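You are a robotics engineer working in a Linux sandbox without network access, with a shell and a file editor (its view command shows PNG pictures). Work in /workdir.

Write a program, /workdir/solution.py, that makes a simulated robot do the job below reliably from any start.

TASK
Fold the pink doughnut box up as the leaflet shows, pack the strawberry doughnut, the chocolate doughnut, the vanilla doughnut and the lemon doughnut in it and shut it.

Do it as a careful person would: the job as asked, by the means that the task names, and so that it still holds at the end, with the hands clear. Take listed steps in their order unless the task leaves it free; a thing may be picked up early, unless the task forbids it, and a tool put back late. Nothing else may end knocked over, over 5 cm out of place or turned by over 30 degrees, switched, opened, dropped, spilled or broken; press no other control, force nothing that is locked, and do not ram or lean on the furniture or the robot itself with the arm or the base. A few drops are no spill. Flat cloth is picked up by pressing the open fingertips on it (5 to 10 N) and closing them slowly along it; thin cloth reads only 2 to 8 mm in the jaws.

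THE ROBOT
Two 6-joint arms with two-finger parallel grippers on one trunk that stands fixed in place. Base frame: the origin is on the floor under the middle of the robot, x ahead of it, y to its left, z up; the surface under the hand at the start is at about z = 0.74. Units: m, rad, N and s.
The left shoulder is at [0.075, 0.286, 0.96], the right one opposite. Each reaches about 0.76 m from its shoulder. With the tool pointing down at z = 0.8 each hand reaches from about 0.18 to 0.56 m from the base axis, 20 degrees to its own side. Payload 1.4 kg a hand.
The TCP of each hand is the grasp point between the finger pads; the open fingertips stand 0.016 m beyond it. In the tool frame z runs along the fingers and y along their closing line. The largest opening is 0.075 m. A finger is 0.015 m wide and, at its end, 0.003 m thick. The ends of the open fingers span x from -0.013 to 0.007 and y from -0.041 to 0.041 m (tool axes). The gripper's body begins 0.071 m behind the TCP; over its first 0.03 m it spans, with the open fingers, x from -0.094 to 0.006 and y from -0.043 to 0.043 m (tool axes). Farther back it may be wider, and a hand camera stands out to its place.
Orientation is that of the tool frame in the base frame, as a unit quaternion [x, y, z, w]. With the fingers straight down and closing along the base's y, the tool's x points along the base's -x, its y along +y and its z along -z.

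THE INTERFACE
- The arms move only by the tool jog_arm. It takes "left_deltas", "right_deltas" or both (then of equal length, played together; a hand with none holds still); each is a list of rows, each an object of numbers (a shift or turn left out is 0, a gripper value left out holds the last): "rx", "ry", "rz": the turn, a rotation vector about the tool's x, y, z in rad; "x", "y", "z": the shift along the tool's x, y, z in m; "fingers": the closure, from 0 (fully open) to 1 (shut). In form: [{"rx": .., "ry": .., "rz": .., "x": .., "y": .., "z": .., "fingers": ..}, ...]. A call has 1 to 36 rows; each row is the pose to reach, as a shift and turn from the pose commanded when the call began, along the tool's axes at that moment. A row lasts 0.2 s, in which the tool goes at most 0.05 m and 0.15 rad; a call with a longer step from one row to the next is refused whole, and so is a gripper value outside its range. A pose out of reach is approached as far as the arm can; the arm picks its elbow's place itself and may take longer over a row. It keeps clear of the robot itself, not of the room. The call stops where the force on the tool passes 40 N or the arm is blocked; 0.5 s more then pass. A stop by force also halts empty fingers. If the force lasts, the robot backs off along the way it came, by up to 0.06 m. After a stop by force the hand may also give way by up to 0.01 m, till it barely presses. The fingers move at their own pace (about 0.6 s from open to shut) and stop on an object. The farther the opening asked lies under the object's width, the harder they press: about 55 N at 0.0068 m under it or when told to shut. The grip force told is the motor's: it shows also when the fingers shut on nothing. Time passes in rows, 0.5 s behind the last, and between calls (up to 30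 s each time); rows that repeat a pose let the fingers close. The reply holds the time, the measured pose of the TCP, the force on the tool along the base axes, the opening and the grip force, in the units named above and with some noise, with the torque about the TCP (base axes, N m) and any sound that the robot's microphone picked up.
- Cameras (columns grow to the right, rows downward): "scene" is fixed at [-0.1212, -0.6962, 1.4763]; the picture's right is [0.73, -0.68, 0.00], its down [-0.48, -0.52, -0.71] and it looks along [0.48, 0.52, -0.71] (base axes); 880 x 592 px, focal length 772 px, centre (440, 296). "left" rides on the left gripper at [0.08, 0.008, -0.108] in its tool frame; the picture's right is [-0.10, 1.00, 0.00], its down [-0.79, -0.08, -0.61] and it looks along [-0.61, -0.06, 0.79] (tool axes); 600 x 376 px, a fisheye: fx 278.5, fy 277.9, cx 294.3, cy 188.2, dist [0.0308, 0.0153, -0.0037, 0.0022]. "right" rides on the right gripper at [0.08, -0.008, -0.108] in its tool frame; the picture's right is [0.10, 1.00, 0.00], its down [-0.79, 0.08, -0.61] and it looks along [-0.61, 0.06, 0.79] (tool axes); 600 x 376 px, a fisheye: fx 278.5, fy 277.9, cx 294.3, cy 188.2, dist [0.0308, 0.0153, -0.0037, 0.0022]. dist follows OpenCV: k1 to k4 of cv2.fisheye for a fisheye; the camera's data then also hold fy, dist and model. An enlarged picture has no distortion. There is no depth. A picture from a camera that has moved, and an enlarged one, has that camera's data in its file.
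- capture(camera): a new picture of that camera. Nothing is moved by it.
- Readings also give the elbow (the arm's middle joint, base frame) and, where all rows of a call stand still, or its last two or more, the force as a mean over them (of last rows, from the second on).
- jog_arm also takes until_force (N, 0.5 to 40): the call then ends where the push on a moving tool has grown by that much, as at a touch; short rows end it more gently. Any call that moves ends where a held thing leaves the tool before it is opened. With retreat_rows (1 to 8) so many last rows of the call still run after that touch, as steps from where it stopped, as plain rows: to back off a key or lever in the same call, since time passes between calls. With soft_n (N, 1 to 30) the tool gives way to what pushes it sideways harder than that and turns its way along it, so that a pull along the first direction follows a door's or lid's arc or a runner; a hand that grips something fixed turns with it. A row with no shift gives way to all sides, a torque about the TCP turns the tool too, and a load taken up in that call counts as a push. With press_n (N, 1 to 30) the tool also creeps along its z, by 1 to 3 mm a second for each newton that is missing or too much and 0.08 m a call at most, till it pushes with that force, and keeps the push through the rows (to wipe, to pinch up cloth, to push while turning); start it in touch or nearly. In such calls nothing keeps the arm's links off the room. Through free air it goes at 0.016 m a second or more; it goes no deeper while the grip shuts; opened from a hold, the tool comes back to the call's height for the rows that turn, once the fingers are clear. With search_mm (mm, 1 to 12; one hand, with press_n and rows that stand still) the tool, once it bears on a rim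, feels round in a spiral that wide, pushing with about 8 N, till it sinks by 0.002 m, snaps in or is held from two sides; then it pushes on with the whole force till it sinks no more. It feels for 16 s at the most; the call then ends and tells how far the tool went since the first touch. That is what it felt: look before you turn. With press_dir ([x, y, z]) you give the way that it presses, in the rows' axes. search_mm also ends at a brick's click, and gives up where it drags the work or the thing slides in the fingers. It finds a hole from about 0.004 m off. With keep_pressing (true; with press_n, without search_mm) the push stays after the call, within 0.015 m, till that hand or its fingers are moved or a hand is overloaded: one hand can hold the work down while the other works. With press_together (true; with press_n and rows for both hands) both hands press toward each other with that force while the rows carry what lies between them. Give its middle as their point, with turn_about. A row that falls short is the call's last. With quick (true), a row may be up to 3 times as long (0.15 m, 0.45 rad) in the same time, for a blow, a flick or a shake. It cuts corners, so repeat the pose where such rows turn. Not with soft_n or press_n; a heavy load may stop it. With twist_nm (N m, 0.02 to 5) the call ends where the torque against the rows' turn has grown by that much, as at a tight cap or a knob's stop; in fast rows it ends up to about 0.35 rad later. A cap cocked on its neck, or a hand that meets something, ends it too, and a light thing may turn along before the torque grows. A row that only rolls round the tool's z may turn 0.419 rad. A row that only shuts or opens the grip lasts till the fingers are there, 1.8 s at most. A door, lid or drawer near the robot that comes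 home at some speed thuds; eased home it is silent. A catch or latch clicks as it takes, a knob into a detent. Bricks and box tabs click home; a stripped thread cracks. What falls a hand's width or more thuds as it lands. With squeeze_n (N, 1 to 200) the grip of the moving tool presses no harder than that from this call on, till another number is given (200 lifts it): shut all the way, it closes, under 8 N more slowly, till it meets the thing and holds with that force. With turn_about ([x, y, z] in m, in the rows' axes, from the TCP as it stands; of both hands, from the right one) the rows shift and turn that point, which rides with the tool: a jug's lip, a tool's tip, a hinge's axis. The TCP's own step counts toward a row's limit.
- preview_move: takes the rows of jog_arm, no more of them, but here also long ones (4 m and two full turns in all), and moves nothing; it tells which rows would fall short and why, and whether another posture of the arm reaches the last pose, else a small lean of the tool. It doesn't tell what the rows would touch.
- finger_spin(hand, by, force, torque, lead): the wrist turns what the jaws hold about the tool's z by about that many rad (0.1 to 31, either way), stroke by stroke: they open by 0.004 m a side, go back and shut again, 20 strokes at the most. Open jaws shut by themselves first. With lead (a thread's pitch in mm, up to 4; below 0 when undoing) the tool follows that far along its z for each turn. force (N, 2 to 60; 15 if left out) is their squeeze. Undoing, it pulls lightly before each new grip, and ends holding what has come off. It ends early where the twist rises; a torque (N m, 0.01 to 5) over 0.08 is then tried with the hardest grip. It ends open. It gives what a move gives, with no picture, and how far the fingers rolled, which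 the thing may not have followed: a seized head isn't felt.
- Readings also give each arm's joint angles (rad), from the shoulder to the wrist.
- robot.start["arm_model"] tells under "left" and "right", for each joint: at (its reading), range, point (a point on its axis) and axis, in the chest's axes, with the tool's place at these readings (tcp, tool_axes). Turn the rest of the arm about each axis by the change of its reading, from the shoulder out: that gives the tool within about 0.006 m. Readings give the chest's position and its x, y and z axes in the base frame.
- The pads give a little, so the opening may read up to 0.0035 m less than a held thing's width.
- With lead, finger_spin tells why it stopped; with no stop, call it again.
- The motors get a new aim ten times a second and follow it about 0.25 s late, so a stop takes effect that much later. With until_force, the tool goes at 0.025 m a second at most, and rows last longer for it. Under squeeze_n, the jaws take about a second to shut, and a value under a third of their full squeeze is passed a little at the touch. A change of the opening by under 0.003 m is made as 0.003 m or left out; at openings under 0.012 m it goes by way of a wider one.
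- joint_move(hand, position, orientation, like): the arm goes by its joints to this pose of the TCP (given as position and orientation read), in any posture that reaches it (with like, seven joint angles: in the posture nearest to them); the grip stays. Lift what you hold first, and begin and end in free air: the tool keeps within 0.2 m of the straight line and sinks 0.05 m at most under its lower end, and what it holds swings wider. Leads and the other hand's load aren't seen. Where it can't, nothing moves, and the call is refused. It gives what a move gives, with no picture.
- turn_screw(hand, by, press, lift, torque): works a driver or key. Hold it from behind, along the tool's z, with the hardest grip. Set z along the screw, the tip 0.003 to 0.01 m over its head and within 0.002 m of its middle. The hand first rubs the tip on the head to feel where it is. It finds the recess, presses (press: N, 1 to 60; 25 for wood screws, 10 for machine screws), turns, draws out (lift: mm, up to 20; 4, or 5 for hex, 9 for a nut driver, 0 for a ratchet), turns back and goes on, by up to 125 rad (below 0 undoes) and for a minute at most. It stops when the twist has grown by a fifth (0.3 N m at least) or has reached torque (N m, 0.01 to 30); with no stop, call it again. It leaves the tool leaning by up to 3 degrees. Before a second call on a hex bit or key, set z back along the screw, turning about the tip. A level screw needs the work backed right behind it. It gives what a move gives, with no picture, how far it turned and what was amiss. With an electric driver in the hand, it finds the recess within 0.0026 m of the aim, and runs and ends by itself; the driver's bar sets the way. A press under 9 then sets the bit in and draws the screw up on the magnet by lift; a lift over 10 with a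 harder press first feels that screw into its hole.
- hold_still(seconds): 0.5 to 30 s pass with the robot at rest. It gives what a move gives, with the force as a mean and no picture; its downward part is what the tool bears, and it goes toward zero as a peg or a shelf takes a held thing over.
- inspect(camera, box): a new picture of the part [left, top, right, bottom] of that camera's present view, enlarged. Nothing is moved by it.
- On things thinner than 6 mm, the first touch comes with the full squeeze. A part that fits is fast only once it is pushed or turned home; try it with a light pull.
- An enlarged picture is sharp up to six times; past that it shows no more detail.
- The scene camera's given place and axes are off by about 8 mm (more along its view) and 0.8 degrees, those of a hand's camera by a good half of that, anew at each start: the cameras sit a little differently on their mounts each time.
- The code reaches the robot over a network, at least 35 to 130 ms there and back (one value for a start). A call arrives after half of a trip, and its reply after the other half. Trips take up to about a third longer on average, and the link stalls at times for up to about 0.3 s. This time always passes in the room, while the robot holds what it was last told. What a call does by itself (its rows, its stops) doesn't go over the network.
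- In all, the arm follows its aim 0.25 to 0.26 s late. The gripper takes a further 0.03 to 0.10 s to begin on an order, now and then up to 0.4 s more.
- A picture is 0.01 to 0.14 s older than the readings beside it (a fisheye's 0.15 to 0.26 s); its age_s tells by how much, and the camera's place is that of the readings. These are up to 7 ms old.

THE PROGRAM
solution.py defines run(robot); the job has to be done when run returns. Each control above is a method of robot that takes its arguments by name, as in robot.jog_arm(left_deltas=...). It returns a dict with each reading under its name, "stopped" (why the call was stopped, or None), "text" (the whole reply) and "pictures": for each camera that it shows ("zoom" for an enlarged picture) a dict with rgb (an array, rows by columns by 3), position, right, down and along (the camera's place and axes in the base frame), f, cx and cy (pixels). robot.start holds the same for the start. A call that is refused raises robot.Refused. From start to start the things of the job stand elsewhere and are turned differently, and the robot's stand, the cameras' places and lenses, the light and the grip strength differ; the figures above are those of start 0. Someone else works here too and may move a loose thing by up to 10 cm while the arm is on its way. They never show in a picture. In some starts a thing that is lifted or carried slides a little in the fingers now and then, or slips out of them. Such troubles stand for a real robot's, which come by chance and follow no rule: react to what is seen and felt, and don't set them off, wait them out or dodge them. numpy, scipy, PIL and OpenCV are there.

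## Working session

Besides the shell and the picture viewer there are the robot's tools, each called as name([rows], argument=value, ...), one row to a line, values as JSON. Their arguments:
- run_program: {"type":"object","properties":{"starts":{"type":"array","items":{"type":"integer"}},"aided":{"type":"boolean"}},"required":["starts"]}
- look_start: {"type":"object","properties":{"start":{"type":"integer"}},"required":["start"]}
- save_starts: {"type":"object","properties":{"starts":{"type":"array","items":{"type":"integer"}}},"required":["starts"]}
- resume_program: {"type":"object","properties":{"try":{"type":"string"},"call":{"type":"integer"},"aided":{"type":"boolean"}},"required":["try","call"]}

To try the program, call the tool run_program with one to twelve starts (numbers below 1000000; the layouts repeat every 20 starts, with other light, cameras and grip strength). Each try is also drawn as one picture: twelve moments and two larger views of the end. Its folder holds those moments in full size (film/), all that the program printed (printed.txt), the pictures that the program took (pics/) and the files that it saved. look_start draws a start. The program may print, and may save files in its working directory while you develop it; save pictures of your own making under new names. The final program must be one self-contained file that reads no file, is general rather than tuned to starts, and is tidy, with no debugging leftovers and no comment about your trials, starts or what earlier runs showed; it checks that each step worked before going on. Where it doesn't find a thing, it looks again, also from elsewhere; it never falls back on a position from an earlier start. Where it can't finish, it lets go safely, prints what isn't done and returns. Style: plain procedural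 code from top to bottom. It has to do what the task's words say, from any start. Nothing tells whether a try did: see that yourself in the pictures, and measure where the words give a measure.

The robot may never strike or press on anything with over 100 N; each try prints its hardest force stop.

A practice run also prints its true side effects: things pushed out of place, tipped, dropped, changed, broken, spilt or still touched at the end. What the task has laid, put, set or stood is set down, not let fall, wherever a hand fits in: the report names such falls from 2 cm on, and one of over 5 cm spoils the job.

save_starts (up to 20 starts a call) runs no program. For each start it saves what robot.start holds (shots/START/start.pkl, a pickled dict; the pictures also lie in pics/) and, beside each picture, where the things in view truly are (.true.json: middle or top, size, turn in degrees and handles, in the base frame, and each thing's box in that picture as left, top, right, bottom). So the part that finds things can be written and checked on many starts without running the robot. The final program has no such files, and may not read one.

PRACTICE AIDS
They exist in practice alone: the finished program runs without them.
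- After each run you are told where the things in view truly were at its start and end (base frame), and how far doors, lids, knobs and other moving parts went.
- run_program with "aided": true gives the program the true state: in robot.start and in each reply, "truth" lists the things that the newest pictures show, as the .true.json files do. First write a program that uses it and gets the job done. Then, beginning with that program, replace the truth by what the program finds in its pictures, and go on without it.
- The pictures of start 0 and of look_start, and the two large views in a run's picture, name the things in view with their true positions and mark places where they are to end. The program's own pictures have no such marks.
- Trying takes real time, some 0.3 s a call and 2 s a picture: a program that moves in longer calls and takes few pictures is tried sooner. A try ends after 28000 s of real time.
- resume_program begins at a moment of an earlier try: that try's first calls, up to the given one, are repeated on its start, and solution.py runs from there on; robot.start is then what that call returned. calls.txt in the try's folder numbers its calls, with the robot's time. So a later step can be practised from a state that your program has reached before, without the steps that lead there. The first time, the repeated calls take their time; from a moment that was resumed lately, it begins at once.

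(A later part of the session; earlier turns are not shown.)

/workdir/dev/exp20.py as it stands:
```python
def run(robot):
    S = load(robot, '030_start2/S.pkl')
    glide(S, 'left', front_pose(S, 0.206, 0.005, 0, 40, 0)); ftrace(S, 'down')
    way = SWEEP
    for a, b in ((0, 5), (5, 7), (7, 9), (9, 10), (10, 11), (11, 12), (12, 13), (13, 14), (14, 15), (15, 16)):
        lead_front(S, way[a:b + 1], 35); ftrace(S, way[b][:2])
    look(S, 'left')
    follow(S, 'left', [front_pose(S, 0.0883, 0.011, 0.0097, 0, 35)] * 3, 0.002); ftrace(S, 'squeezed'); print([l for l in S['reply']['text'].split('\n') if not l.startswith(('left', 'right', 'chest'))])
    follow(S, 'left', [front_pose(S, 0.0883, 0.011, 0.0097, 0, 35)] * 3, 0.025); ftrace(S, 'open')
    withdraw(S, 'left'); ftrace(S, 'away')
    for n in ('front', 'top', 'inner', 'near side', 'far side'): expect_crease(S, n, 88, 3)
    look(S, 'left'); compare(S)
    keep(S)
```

resume_program(try="030_start2", call=170, aided=true)

```text
start 2: the program ran to its end; ended at 417 s after 52 calls; force stops 0; side effects: doughnut box is still touched; picture: runs/034_start2/film.png
truly, at the start (base frame, m): pink doughnut box middle [0.439, -0.141, 0.741], turned 176.0 degrees; strawberry doughnut middle [0.399, 0.247, 0.755], turned 175.0 degrees; pink doughnut box inside top [0.439, -0.143, 0.743], turned 176.0 degrees; chocolate doughnut middle [0.392, 0.162, 0.755], turned -114.0 degrees; vanilla doughnut middle [0.484, 0.241, 0.754], turned -44.0 degrees; lemon doughnut middle [0.477, 0.156, 0.755], turned 25.0 degrees; pink doughnut box right side middle [0.324, -0.133, 0.741], turned to 0.0 degrees (shut 90.0, open 0.0); doughnut tray middle [0.438, 0.201, 0.745], turned -94.0 degrees; pink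 doughnut box right front ear middle [0.333, -0.01, 0.741], turned to -0.0 degrees (shut 90.0, open 0.0); pink doughnut box right back ear middle [0.315, -0.252, 0.741], turned to 0.0 degrees (shut 90.0, open 0.0); pink doughnut box inner wall middle [0.452, 0.034, 0.741], turned to 0.0 degrees (shut 90.0, open 0.0); pink doughnut box front wall middle [0.448, -0.021, 0.741], turned to -0.0 degrees (shut 90.0, open 0.0); pink doughnut box wall top middle [0.45, 0.007, 0.741], turned to 0.0 degrees (shut 90.0, open 0.0); pink doughnut box back wall middle [0.43, -0.261, 0.741], turned to 0.0 degrees (shut 90.0, open 0.0); pink doughnut box left side middle [0.555, -0.149, 0.741], turned to 0.0 degrees (shut 90.0, open 0.0); pink doughnut box right lid wing middle [0.316, -0.372, 0.741], turned to 0.0 degrees (shut 90.0, open 0.0)
truly, at the end (base frame, m): pink doughnut box middle [0.341, -0.246, 0.741], turned -180.0 degrees; strawberry doughnut middle [0.399, 0.247, 0.755], turned 175.0 degrees; pink doughnut box inside top [0.341, -0.247, 0.743], turned -180.0 degrees; chocolate doughnut middle [0.392, 0.162, 0.755], turned -114.0 degrees; vanilla doughnut middle [0.484, 0.241, 0.754], turned -44.0 degrees; lemon doughnut middle [0.477, 0.156, 0.755], turned 25.0 degrees; pink doughnut box inner wall middle [0.341, -0.136, 0.801], turned to 71.8 degrees (shut 90.0, open 0.0); pink doughnut box back wall middle [0.341, -0.367, 0.742], turned to 0.0 degrees (shut 90.0, open 0.0); pink doughnut box right back ear middle [0.273, -0.339, 0.769], turned to 89.6 degrees (shut 90.0, open 0.0); pink doughnut box wall top middle [0.341, -0.119, 0.783], turned to 17.3 degrees (shut 90.0, open 0.0); pink doughnut box left back ear middle [0.41, -0.339, 0.769], turned to 90.2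 degrees (shut 90.0, open 0.0); pink doughnut box right front ear middle [0.275, -0.152, 0.77], turned to 88.9 degrees (shut 90.0, open 0.0); pink doughnut box front wall middle [0.341, -0.134, 0.761], turned to 52.2 degrees (shut 90.0, open 0.0); pink doughnut box right side middle [0.246, -0.246, 0.765], turned to 81.2 degrees (shut 90.0, open 0.0); pink doughnut box left side middle [0.436, -0.246, 0.765], turned to 80.7 degrees (shut 90.0, open 0.0); pink doughnut box left front ear middle [0.407, -0.152, 0.77], turned to 88.4 degrees (shut 90.0, open 0.0)
truly, parts that move: pink doughnut box right side turns from 90 (shut) to 0 (open) degrees: 0 at the start, 0 to 86.9 on the way, 81.2 at the end; pink doughnut box right front ear turns from 90 (shut) to 0 (open) degrees: -0 at the start, -0 to 99.8 on the way, 88.9 at the end; pink doughnut box right back ear turns from 90 (shut) to 0 (open) degrees: 0 at the start, 0 to 89.6 on the way, 89.6 at the end; pink doughnut box inner wall turns from 90 (shut) to 0 (open) degrees: 0 at the start, 0 to 125.2 on the way, 71.8 at the end; pink doughnut box front wall turns from 90 (shut) to 0 (open) degrees: -0 at the start, -0 to 92.1 on the way, 52.2 at the end; pink doughnut box wall top turns from 90 (shut) to 0 (open) degrees: 0 at the start, -0.6 to 40.4 on the way, 17.3 at the end; pink doughnut box back wall turns from 90 (shut) to 0 (open) degrees: 0 at the start, 0 to 0 on the way, 0 at the end; pink doughnut box left side turns from 90 (shut) to 0 (open) degrees: 0 at the start, 0 to 86.9 on the way, 80.7 at the end
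down [205.1   7.9] [205.1   7.9] 39.6 [0. 0. 0.] [0.2, -0.6, 18.8, 79.3, 80.7, 89.8, 89.5] [-3.1  0.6] 
[153.  65.] [156.2  64.3] [156.2  64.3] 40.1 [ 0.5 -2.8  1.1] [31.6, 8.3, 31.6, 79.3, 80.7, 89.8, 89.5] [-3.1  0.6] 
[120.  80.] [119.4  85.6] [136.4  71.3] 0.0 [ 1.2 -4.5 -1.2] [58.4, 8.2, 31.6, 79.3, 80.7, 89.8, 89.5] [-2.1  0.6] 
[84. 83.] [79.7 90. ] [115.3  59.2] 0.0 [ 0.9 -5.2 -3.2] [82.6, 8.0, 31.3, 79.3, 80.7, 89.8, 89.5] [-2.1  0.6] 
[73. 76.] [65.7 85.2] [107.   48.6] 0.8 [ 0.8 -4.4 -3.7] [90.7, 8.7, 33.1, 79.3, 80.7, 91.4, 91.2] [-2.1  0.6] 
[66. 66.] [59.4 77.3] [100.8  40.6] 0.3 [ 0.5 -3.  -4. ] [90.9, 12.9, 42.0, 79.3, 80.6, 92.5, 93.0] [-2.1  0.6] 
[62. 55.] [54.1 61.8] [97.4 32. ] 1.3 [ 0.  -1.6 -4. ] [91.7, 14.6, 65.5, 79.2, 80.5, 97.3, 98.6] [-2.1  0.6] 
[63. 43.] [53.9 53.9] [95.2 34.1] 0.5 [-0.7  0.2 -3.6] [91.7, 12.4, 82.0, 79.4, 80.4, 97.4, 98.8] [-2.1  0.6] 
[67. 31.] [55.6 50.9] [92.2 40.9] 5.6 [-1.   1.  -4.6] [91.2, 7.3, 94.4, 80.8, 80.9, 95.2, 95.6] [-2.1  0.6] 
[75. 21.] [64.7 40.6] [92.4 37.3] 9.6 [-1.1  1.5 -6. ] [90.3, 14.1, 112.9, 83.2, 83.2, 90.4, 90.4] [-2.1  0.6] 
[81. 13.] [71.7 38.1] [92.7 37.3] 14.4 [-0.7  1.5 -8.5] [90.1, 21.2, 119.8, 85.1, 85.1, 90.0, 90.0] [-2.1  0.6] 
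squeezed [81.8 32.8] [93.9 32.7] 35.7 [0. 0. 0.] [90.5, 40.4, 124.8, 86.9, 86.9, 89.9, 89.9] [-2.1  0.6] 
['time: 411.9']
open [71.8 28.1] [95.1 27.1] 1.0 [0. 0. 0.] [89.6, 28.4, 119.7, 86.2, 86.3, 89.6, 89.6] [-2.1  0.6] 
away [70.  92.3] [96.  90.8] 0.0 [0. 0. 0.] [52.2, 17.3, 71.8, 81.2, 80.7, 88.9, 88.4] [-2.1  0.6] 
417  near 0.79 {'inner': '88/72', 'near back ear': '88/90', 'top': '88/17', 'far back ear': '90/90', 'near front ear': '92/89', 'front': '88/52', 'near side': '83/81', 'far side': '85/81', 'far front ear': '90/88'} [ 343.1 -246.6] -0.3 ([0.341, -0.246], 0.0)
```

```bash
cd /workdir && ls && wc -l src/*.py dev/dbg.py dev/exp20.py
```

```text
dev
mk.sh
pics
runs
shots
solution.py
src
start0
  142 src/a_kin.py
   53 src/b_box.py
  129 src/c_model.py
  255 src/d_see.py
  200 src/e_move.py
  178 src/f_fold.py
   55 src/g_ears.py
   27 src/h_front.py
  112 dev/dbg.py
   13 dev/exp20.py
 1164 total
```

```bash
cd /workdir && cat src/a_kin.py src/b_box.py src/c_model.py
```

```text
import cv2
import numpy as np
from scipy.optimize import lsq_linear
from scipy.spatial.transform import Rotation

HANDS = ("left", "right")
TABLE = 0.74
UP = np.array([0.0, 0.0, 1.0])


# ---------------------------------------------------------------- frames

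def unit(v):
    v = np.asarray(v, float)
    return v / np.linalg.norm(v)


def turn(axis, angle):
    return cv2.Rodrigues(unit(axis) * angle)[0]


def frame(R=np.eye(3), p=(0, 0, 0)):
    T = np.eye(4)
    T[:3, :3], T[:3, 3] = R, p
    return T


def shifted(T, shift):
    return frame(p=shift) @ T


def inverse(T):
    return frame(T[:3, :3].T, -T[:3, :3].T @ T[:3, 3])


def apply(T, points):
    return np.asarray(points, float) @ T[:3, :3].T + T[:3, 3]


def twist(v):
    """The frame of a small motion: shift v[:3] and rotation vector v[3:]."""
    return frame(cv2.Rodrigues(np.array(v[3:], float))[0], v[:3])


def untwist(T):
    return np.r_[T[:3, 3], Rotation.from_matrix(T[:3, :3]).as_rotvec()]


def swing(point, axis, angle):
    """The motion that turns about a line."""
    R = turn(axis, angle)
    return frame(R, np.asarray(point) - R @ point)


def on_table(x, y, yaw):
    return frame(turn(UP, yaw), (x, y, TABLE))


# ---------------------------------------------------------------- the arms' kinematics

ARM_BASE = {"left": np.array([0.06, 0.3, 0.96]), "right": np.array([0.06, -0.3, 0.96])}
SHOULDER, UPPER_ARM, WRIST = 0.02, 0.264, 0.074
FOREARM, FOREARM_BEND = np.hypot(0.245, 0.06), np.arctan2(0.06, 0.245)
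WRIST_TO_TCP = np.array([0.044, 0.0, 0.1663])
JOINT_LOW = np.array([-2.5, -1.52, 0.5, -1.52, -1.52, -2.04])
JOINT_HIGH = np.array([2.5, 2.04, 3.04, 1.52, 1.52, 2.04])
TIP = 0.016


def joints_read(reply, hand):
    """The six joint angles, counted alike for both arms."""
    q = reply[hand + "_joint angles"]
    s = 1.0 if hand == "left" else -1.0
    return np.array([-s * q[0], q[1], q[3], q[4], s * (q[5] - np.pi / 2), s * q[6]])


def arm_chain(hand, q):
    """The tool's frame, and a point on each joint's axis with that axis."""
    out = np.array([np.cos(q[0]), np.sin(q[0]), 0.0])
    side = np.array([-out[1], out[0], 0.0])
    lean = (q[1], q[1] + q[2] - FOREARM_BEND, q[1] + q[2] + q[3])
    points = [ARM_BASE[hand], ARM_BASE[hand] + SHOULDER * out]
    for length, angle in zip((UPPER_ARM, FOREARM, WRIST), lean):
        points.append(points[-1] + length * (np.sin(angle) * out + np.cos(angle) * UP))
    link = np.sin(lean[2]) * out + np.cos(lean[2]) * UP
    across = np.cross(link, side)
    z = np.cos(q[4]) * link + np.sin(q[4]) * side
    y = np.cos(q[4]) * side - np.sin(q[4]) * link
    x = -np.cos(q[5]) * across - np.sin(q[5]) * y
    R = np.column_stack([x, np.cross(z, x), z])
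    axes = np.array([UP, side, side, side, across, -z])
    return frame(R, points[-1] + R @ WRIST_TO_TCP), np.array(points + points[-1:]), axes


def forward(hand, q):
    return arm_chain(hand, q)[0]


def backward(hand, T):
    """The joint angles of a tool frame, and the room left to the nearest limit (below 0: out of reach)."""
    R = T[:3, :3]
    w = T[:3, 3] - R @ WRIST_TO_TCP - ARM_BASE[hand]
    q1 = np.arctan2(w[1], w[0])
    out = np.array([np.cos(q1), np.sin(q1), 0.0])
    side = np.array([-out[1], out[0], 0.0])
    q5 = np.arcsin(np.clip(R[:, 2] @ side, -1, 1))
    lean = np.arctan2(R[:, 2] @ out, R[2, 2]) % (2 * np.pi)
    link = np.sin(lean) * out + np.cos(lean) * UP
    y = np.cos(q5) * side - np.sin(q5) * link
    across = -np.cos(lean) * out + np.sin(lean) * UP
    q6 = np.arctan2(-R[:, 0] @ y, -R[:, 0] @ across)
    r, h = (w - WRIST * link) @ out - SHOULDER, w[2] - WRIST * link[2]
    cosine = (r * r + h * h - UPPER_ARM ** 2 - FOREARM ** 2) / (2 * UPPER_ARM * FOREARM)
    bend = np.arccos(np.clip(cosine, -1, 1))
    q2 = np.arctan2(r, h) - np.arctan2(FOREARM * np.sin(bend), UPPER_ARM + FOREARM * np.cos(bend))
    q3 = bend + FOREARM_BEND
    q = np.array([q1, q2, q3, lean - q2 - q3, q5, q6])
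    return q, room_at(q) - 3.0 * max(0.0, cosine - 1)


def room_at(q):
    """How far these joint angles are from the nearest limit."""
    return min(np.min(q - JOINT_LOW), np.min(JOINT_HIGH - q))


def tip_of(T):
    return apply(T, (0, 0, TIP))


def joints_for(hand, T, margin=0.05):
    """Joint angles that put the fingertips where this frame has them, turned as near to it as the limits allow."""
    q, room = backward(hand, T)
    if room >= margin:
        return q
    low, high = JOINT_LOW + margin, JOINT_HIGH - margin
    q = np.clip(q, low, high)
    for _ in range(8):
        F, points, axes = arm_chain(hand, q)
        J = np.c_[np.cross(axes, tip_of(F) - points), 0.02 * axes].T
        miss = np.r_[tip_of(T) - tip_of(F), 0.02 * untwist(T @ inverse(F))[3:]]
        q = q + lsq_linear(J, miss, (np.maximum(low - q, -0.3), np.minimum(high - q, 0.3)), method="bvls").x
    return q


# ---------------------------------------------------------------- the blank
# Box frame: origin on the table under the floor's middle, y to the front wall, x to the far side.

CARD = 0.003


def make_panels():
    """Each panel: its parent, a point on its crease, the way out from the crease, its flat outline."""
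    def mirrored(half):
        return half + [(-x, y) for x, y in half[::-1]]

    table = {
        "floor": (None, (0, 0), (0, 1), mirrored([(91.5, -96.5), (91.5, 96.5)])),
        "front": ("floor", (0, 96.5), (0, 1), mirrored([(90.5, 96.5), (92.3, 101), (92.3, 144.6)])),
        "top": ("front", (0, 144.6), (0, 1), mirrored([(88.3, 144.6), (88.3, 151.3)])),
        "inner": ("top", (0, 151.3), (0, 1), mirrored([(88.4, 151.3), (85.4, 196.2)])),
        "back": ("floor", (0, -96.5), (0, -1), mirrored([(90.8, -144.5), (90.8, -96.5)])),
        "lid": ("back", (0, -144.5), (0, -1), mirrored([(87.3, -326.6), (87.3, -144.5)])),
        "flap": ("lid", (0, -326.6), (0, -1), mirrored([(70.5, -365.8), (81.8, -326.6)])),
    }
    for name, s in (("near", -1), ("far", 1)):
        for part, parent, point, way, outline in (
                ("side", "floor", (91.5, 0), (1, 0), [(91.5, -93.1), (138.9, -93.1), (138.9, 93.1), (91.5, 93.1)]),
                ("front ear", name + " side", (116, 93.1), (0, 1),
                 [(94.4, 93.1), (137, 93.1), (137, 132.5), (127.1, 152.1), (94.4, 152.1)]),
                ("back ear", name + " side", (116, -93.1), (0, -1),
                 [(94.4, -147.7), (127.2, -147.7), (137, -128), (137, -93.1), (94.4, -93.1)]),
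                ("wing", "lid", (87.3, -235), (1, 0),
                 [(87.3, -319.3), (126.6, -303.7), (126.6, -193.5), (118.6, -178), (111.1, -166.2), (102.9, -157.4),
                  (94.4, -151.5), (87.3, -150.2)])):
            table[name + " " + part] = (parent, (s * point[0], point[1]), (s * way[0], way[1]),
                                        [(s * x, y) for x, y in outline][::s])
    return {name: {"parent": parent, "point": np.r_[np.array(point) / 1000, CARD / 2], "way": np.r_[way, 0.0],
                   "axis": np.cross(np.r_[way, 0.0], UP), "outline": np.array(outline, float) / 1000}
            for name, (parent, point, way, outline) in table.items()}


PANELS = make_panels()
TABS = [np.array([(s * 67.6, 196.2), (s * 65.9, 199.1), (s * 34.5, 199.1), (s * 32.8, 196.2)][::s]) / 1000
        for s in (-1, 1)]
PIECES = [(name, panel["outline"]) for name, panel in PANELS.items()] + [("inner", tab) for tab in TABS]
SLOTS = [np.array([(s * 31.9, 87.8), (s * 68.5, 87.8), (s * 68.5, 92), (s * 31.9, 92)][::s]) / 1000 for s in (-1, 1)]


def panel_frames(angles):
    """For each panel the motion from its flat place to its folded one, in the box frame."""
    frames = {"floor": np.eye(4)}
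    for name, panel in PANELS.items():
        if panel["parent"]:
            frames[name] = frames[panel["parent"]] @ swing(panel["point"], panel["axis"], angles.get(name, 0.0))
    return frames


# ---------------------------------------------------------------- what is known of the arms, cameras and box
# One estimate with its covariance holds each arm's errors, the cameras' mounts, the box's place and its creases.

CREASES = [name for name in PANELS if name != "floor"]
ARM_AT = {"left": 0, "right": 30}
SCENE_AT, BOX_AT, CREASE_AT = 60, 66, 69
# For each joint: zero error, camera mount, sag under load, play under load, play against the motor.
ARM_GUESS = np.r_[np.zeros(12), 0, 1.5, 0.3, 6, 5, 5, 0, 0, 0, 2, 1.5, 3, -3, -1.2, 0, -0.5, -1, -1] / 1000
ARM_DOUBT = np.r_[10, 30, 30, 40, 40, 40, 3, 3, 5, 8, 8, 8, 0.1, 1, 1.5, 4, 6, 6,
                  0.1, 0.1, 0.1, 1.5, 1.5, 3, 1.5, 0.7, 0.7, 0.7, 1, 1] / 1000
STIFFNESS = np.array([80.0, 80.0, 80.0, 40.0, 10.0, 10.0])


def camera_frame(picture):
    U, _, V = np.linalg.svd(np.column_stack([picture["right"], picture["down"], picture["along"]]))
    return frame(U @ V, picture["position"])


def tool_read(reply, hand):
    return frame(Rotation.from_quat(reply[hand + "_orientation"]).as_matrix(), reply[hand + "_position"])


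def new_state(robot):
    start = robot.start
    doubt = np.r_[ARM_DOUBT, ARM_DOUBT, 0.007, 0.007, 0.012, [0.012] * 3, 0.1, 0.1, 0.5, [0.002] * len(CREASES)]
    S = {"robot": robot, "x": np.r_[ARM_GUESS, ARM_GUESS, np.zeros(9 + len(CREASES))], "P": np.diag(doubt ** 2),
         "q": {}, "aim": {}, "width": {}, "mount": {}, "drag": {}, "way": {}, "push": {}, "astray": set()}
    note_readings(S, start)
    S["aimed width"] = dict(S["width"])
    for hand in HANDS:
        S["aim"][hand] = S["q"][hand].copy()
        S["mount"][hand] = inverse(tool_read(start, hand)) @ camera_frame(start["pictures"][hand])
        S["drag"][hand] = np.array([np.zeros(6), np.ones(6)])
        S["way"][hand], S["push"][hand] = np.zeros(6), np.zeros(3)
    return S


def note_readings(S, reply):
    S["reply"] = reply
    for hand in HANDS:
        q = joints_read(reply, hand)
        T, points, axes = arm_chain(hand, q)
        J = np.c_[np.cross(axes, T[:3, 3] - points) / 0.0002, axes / 0.0015].T
        miss = np.r_[(reply[hand + "_position"] - T[:3, 3]) / 0.0002,
                     untwist(tool_read(reply, hand) @ inverse(T))[3:] / 0.0015]
        S["q"][hand] = q + np.linalg.solve(J.T @ J + np.eye(6) / 0.0015 ** 2, J.T @ miss)
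        S["width"][hand] = reply[hand + "_grip_width"]


def push_torques(hand, q, push):
    """The torques about the joints of a push: a force at the fingertips' middle, and maybe a torque."""
    T, points, axes = arm_chain(hand, q)
    torque = push[3:] if len(push) > 3 else 0.0
    return np.sum(axes * (np.cross(tip_of(T) - points, push[:3]) + torque), axis=1)


def weight_torques(hand, q):
    T, points, axes = arm_chain(hand, q)
    centres = np.array([(points[1] + points[2]) / 2, (points[2] + points[3]) / 2, 0.3 * points[3] + 0.7 * points[4],
                        apply(T, (-0.044, 0, -0.16)), apply(T, (-0.04, 0, -0.085))])
    weights = 9.81 * np.array([1.2, 1.0, 0.45, 0.4, 0.55])
    arms = np.einsum("jk,jlk->jl", axes, np.cross(centres[None] - points[:, None], -UP))
    return np.sum(arms * weights * (np.arange(2, 7)[None] > np.arange(6)[:, None]), axis=1)


def joint_errors(errors, load, lead):
    """How far the links lie from the motors' readings, under this load and with the aim leading by so much."""
    return (errors[:6] + errors[12:18] * load + errors[18:24] * np.tanh(load / 0.05)
            + errors[24:30] * np.tanh(lead / 0.005))


def arm_errors(S, hand):
    return S["x"][ARM_AT[hand]:ARM_AT[hand] + 30]


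def load_and_lead(S, hand):
    """The torques on the joints, and how far the aims lead beyond what the hand's push takes."""
    q = S["q"][hand]
    torques = push_torques(hand, q, S["push"][hand])
    return weight_torques(hand, q) - torques, S["aim"][hand] - q - torques / STIFFNESS


def true_joints(S, hand):
    return S["q"][hand] + joint_errors(arm_errors(S, hand), *load_and_lead(S, hand))


def true_tool(S, hand):
    return forward(hand, true_joints(S, hand))


def box_frame(S):
    return on_table(*S["x"][BOX_AT:BOX_AT + 3])


def crease_angles(S):
    return dict(zip(CREASES, S["x"][CREASE_AT:]))


def expect(S, index, value, doubt):
    """Replace what is known of one number by a guess."""
    S["x"][index] = value
    S["P"][index, :] = S["P"][:, index] = 0.0
    S["P"][index, index] = doubt ** 2


def expect_crease(S, name, degrees, doubt):
    expect(S, CREASE_AT + CREASES.index(name), np.radians(degrees), np.radians(doubt))


def box_may_have_moved(S, shift):
    for k, doubt in enumerate((shift, shift, 6 * shift)):
        S["P"][BOX_AT + k, BOX_AT + k] += doubt ** 2


def crease_frame(S, name, degrees=0.0):
    """The frame of a panel when folded so far: origin on its crease, x out along it, z off its inner face."""
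    panel = PANELS[name]
    flat = frame(np.column_stack([panel["way"], -panel["axis"], UP]), panel["point"])
    return box_frame(S) @ panel_frames(crease_angles(S))[panel["parent"]] @ flat @ folded(degrees)


def folded(degrees):
    return frame(turn((0, -1, 0), np.radians(degrees)))


def degrees_of(S, name):
    return np.degrees(crease_angles(S)[name])
```

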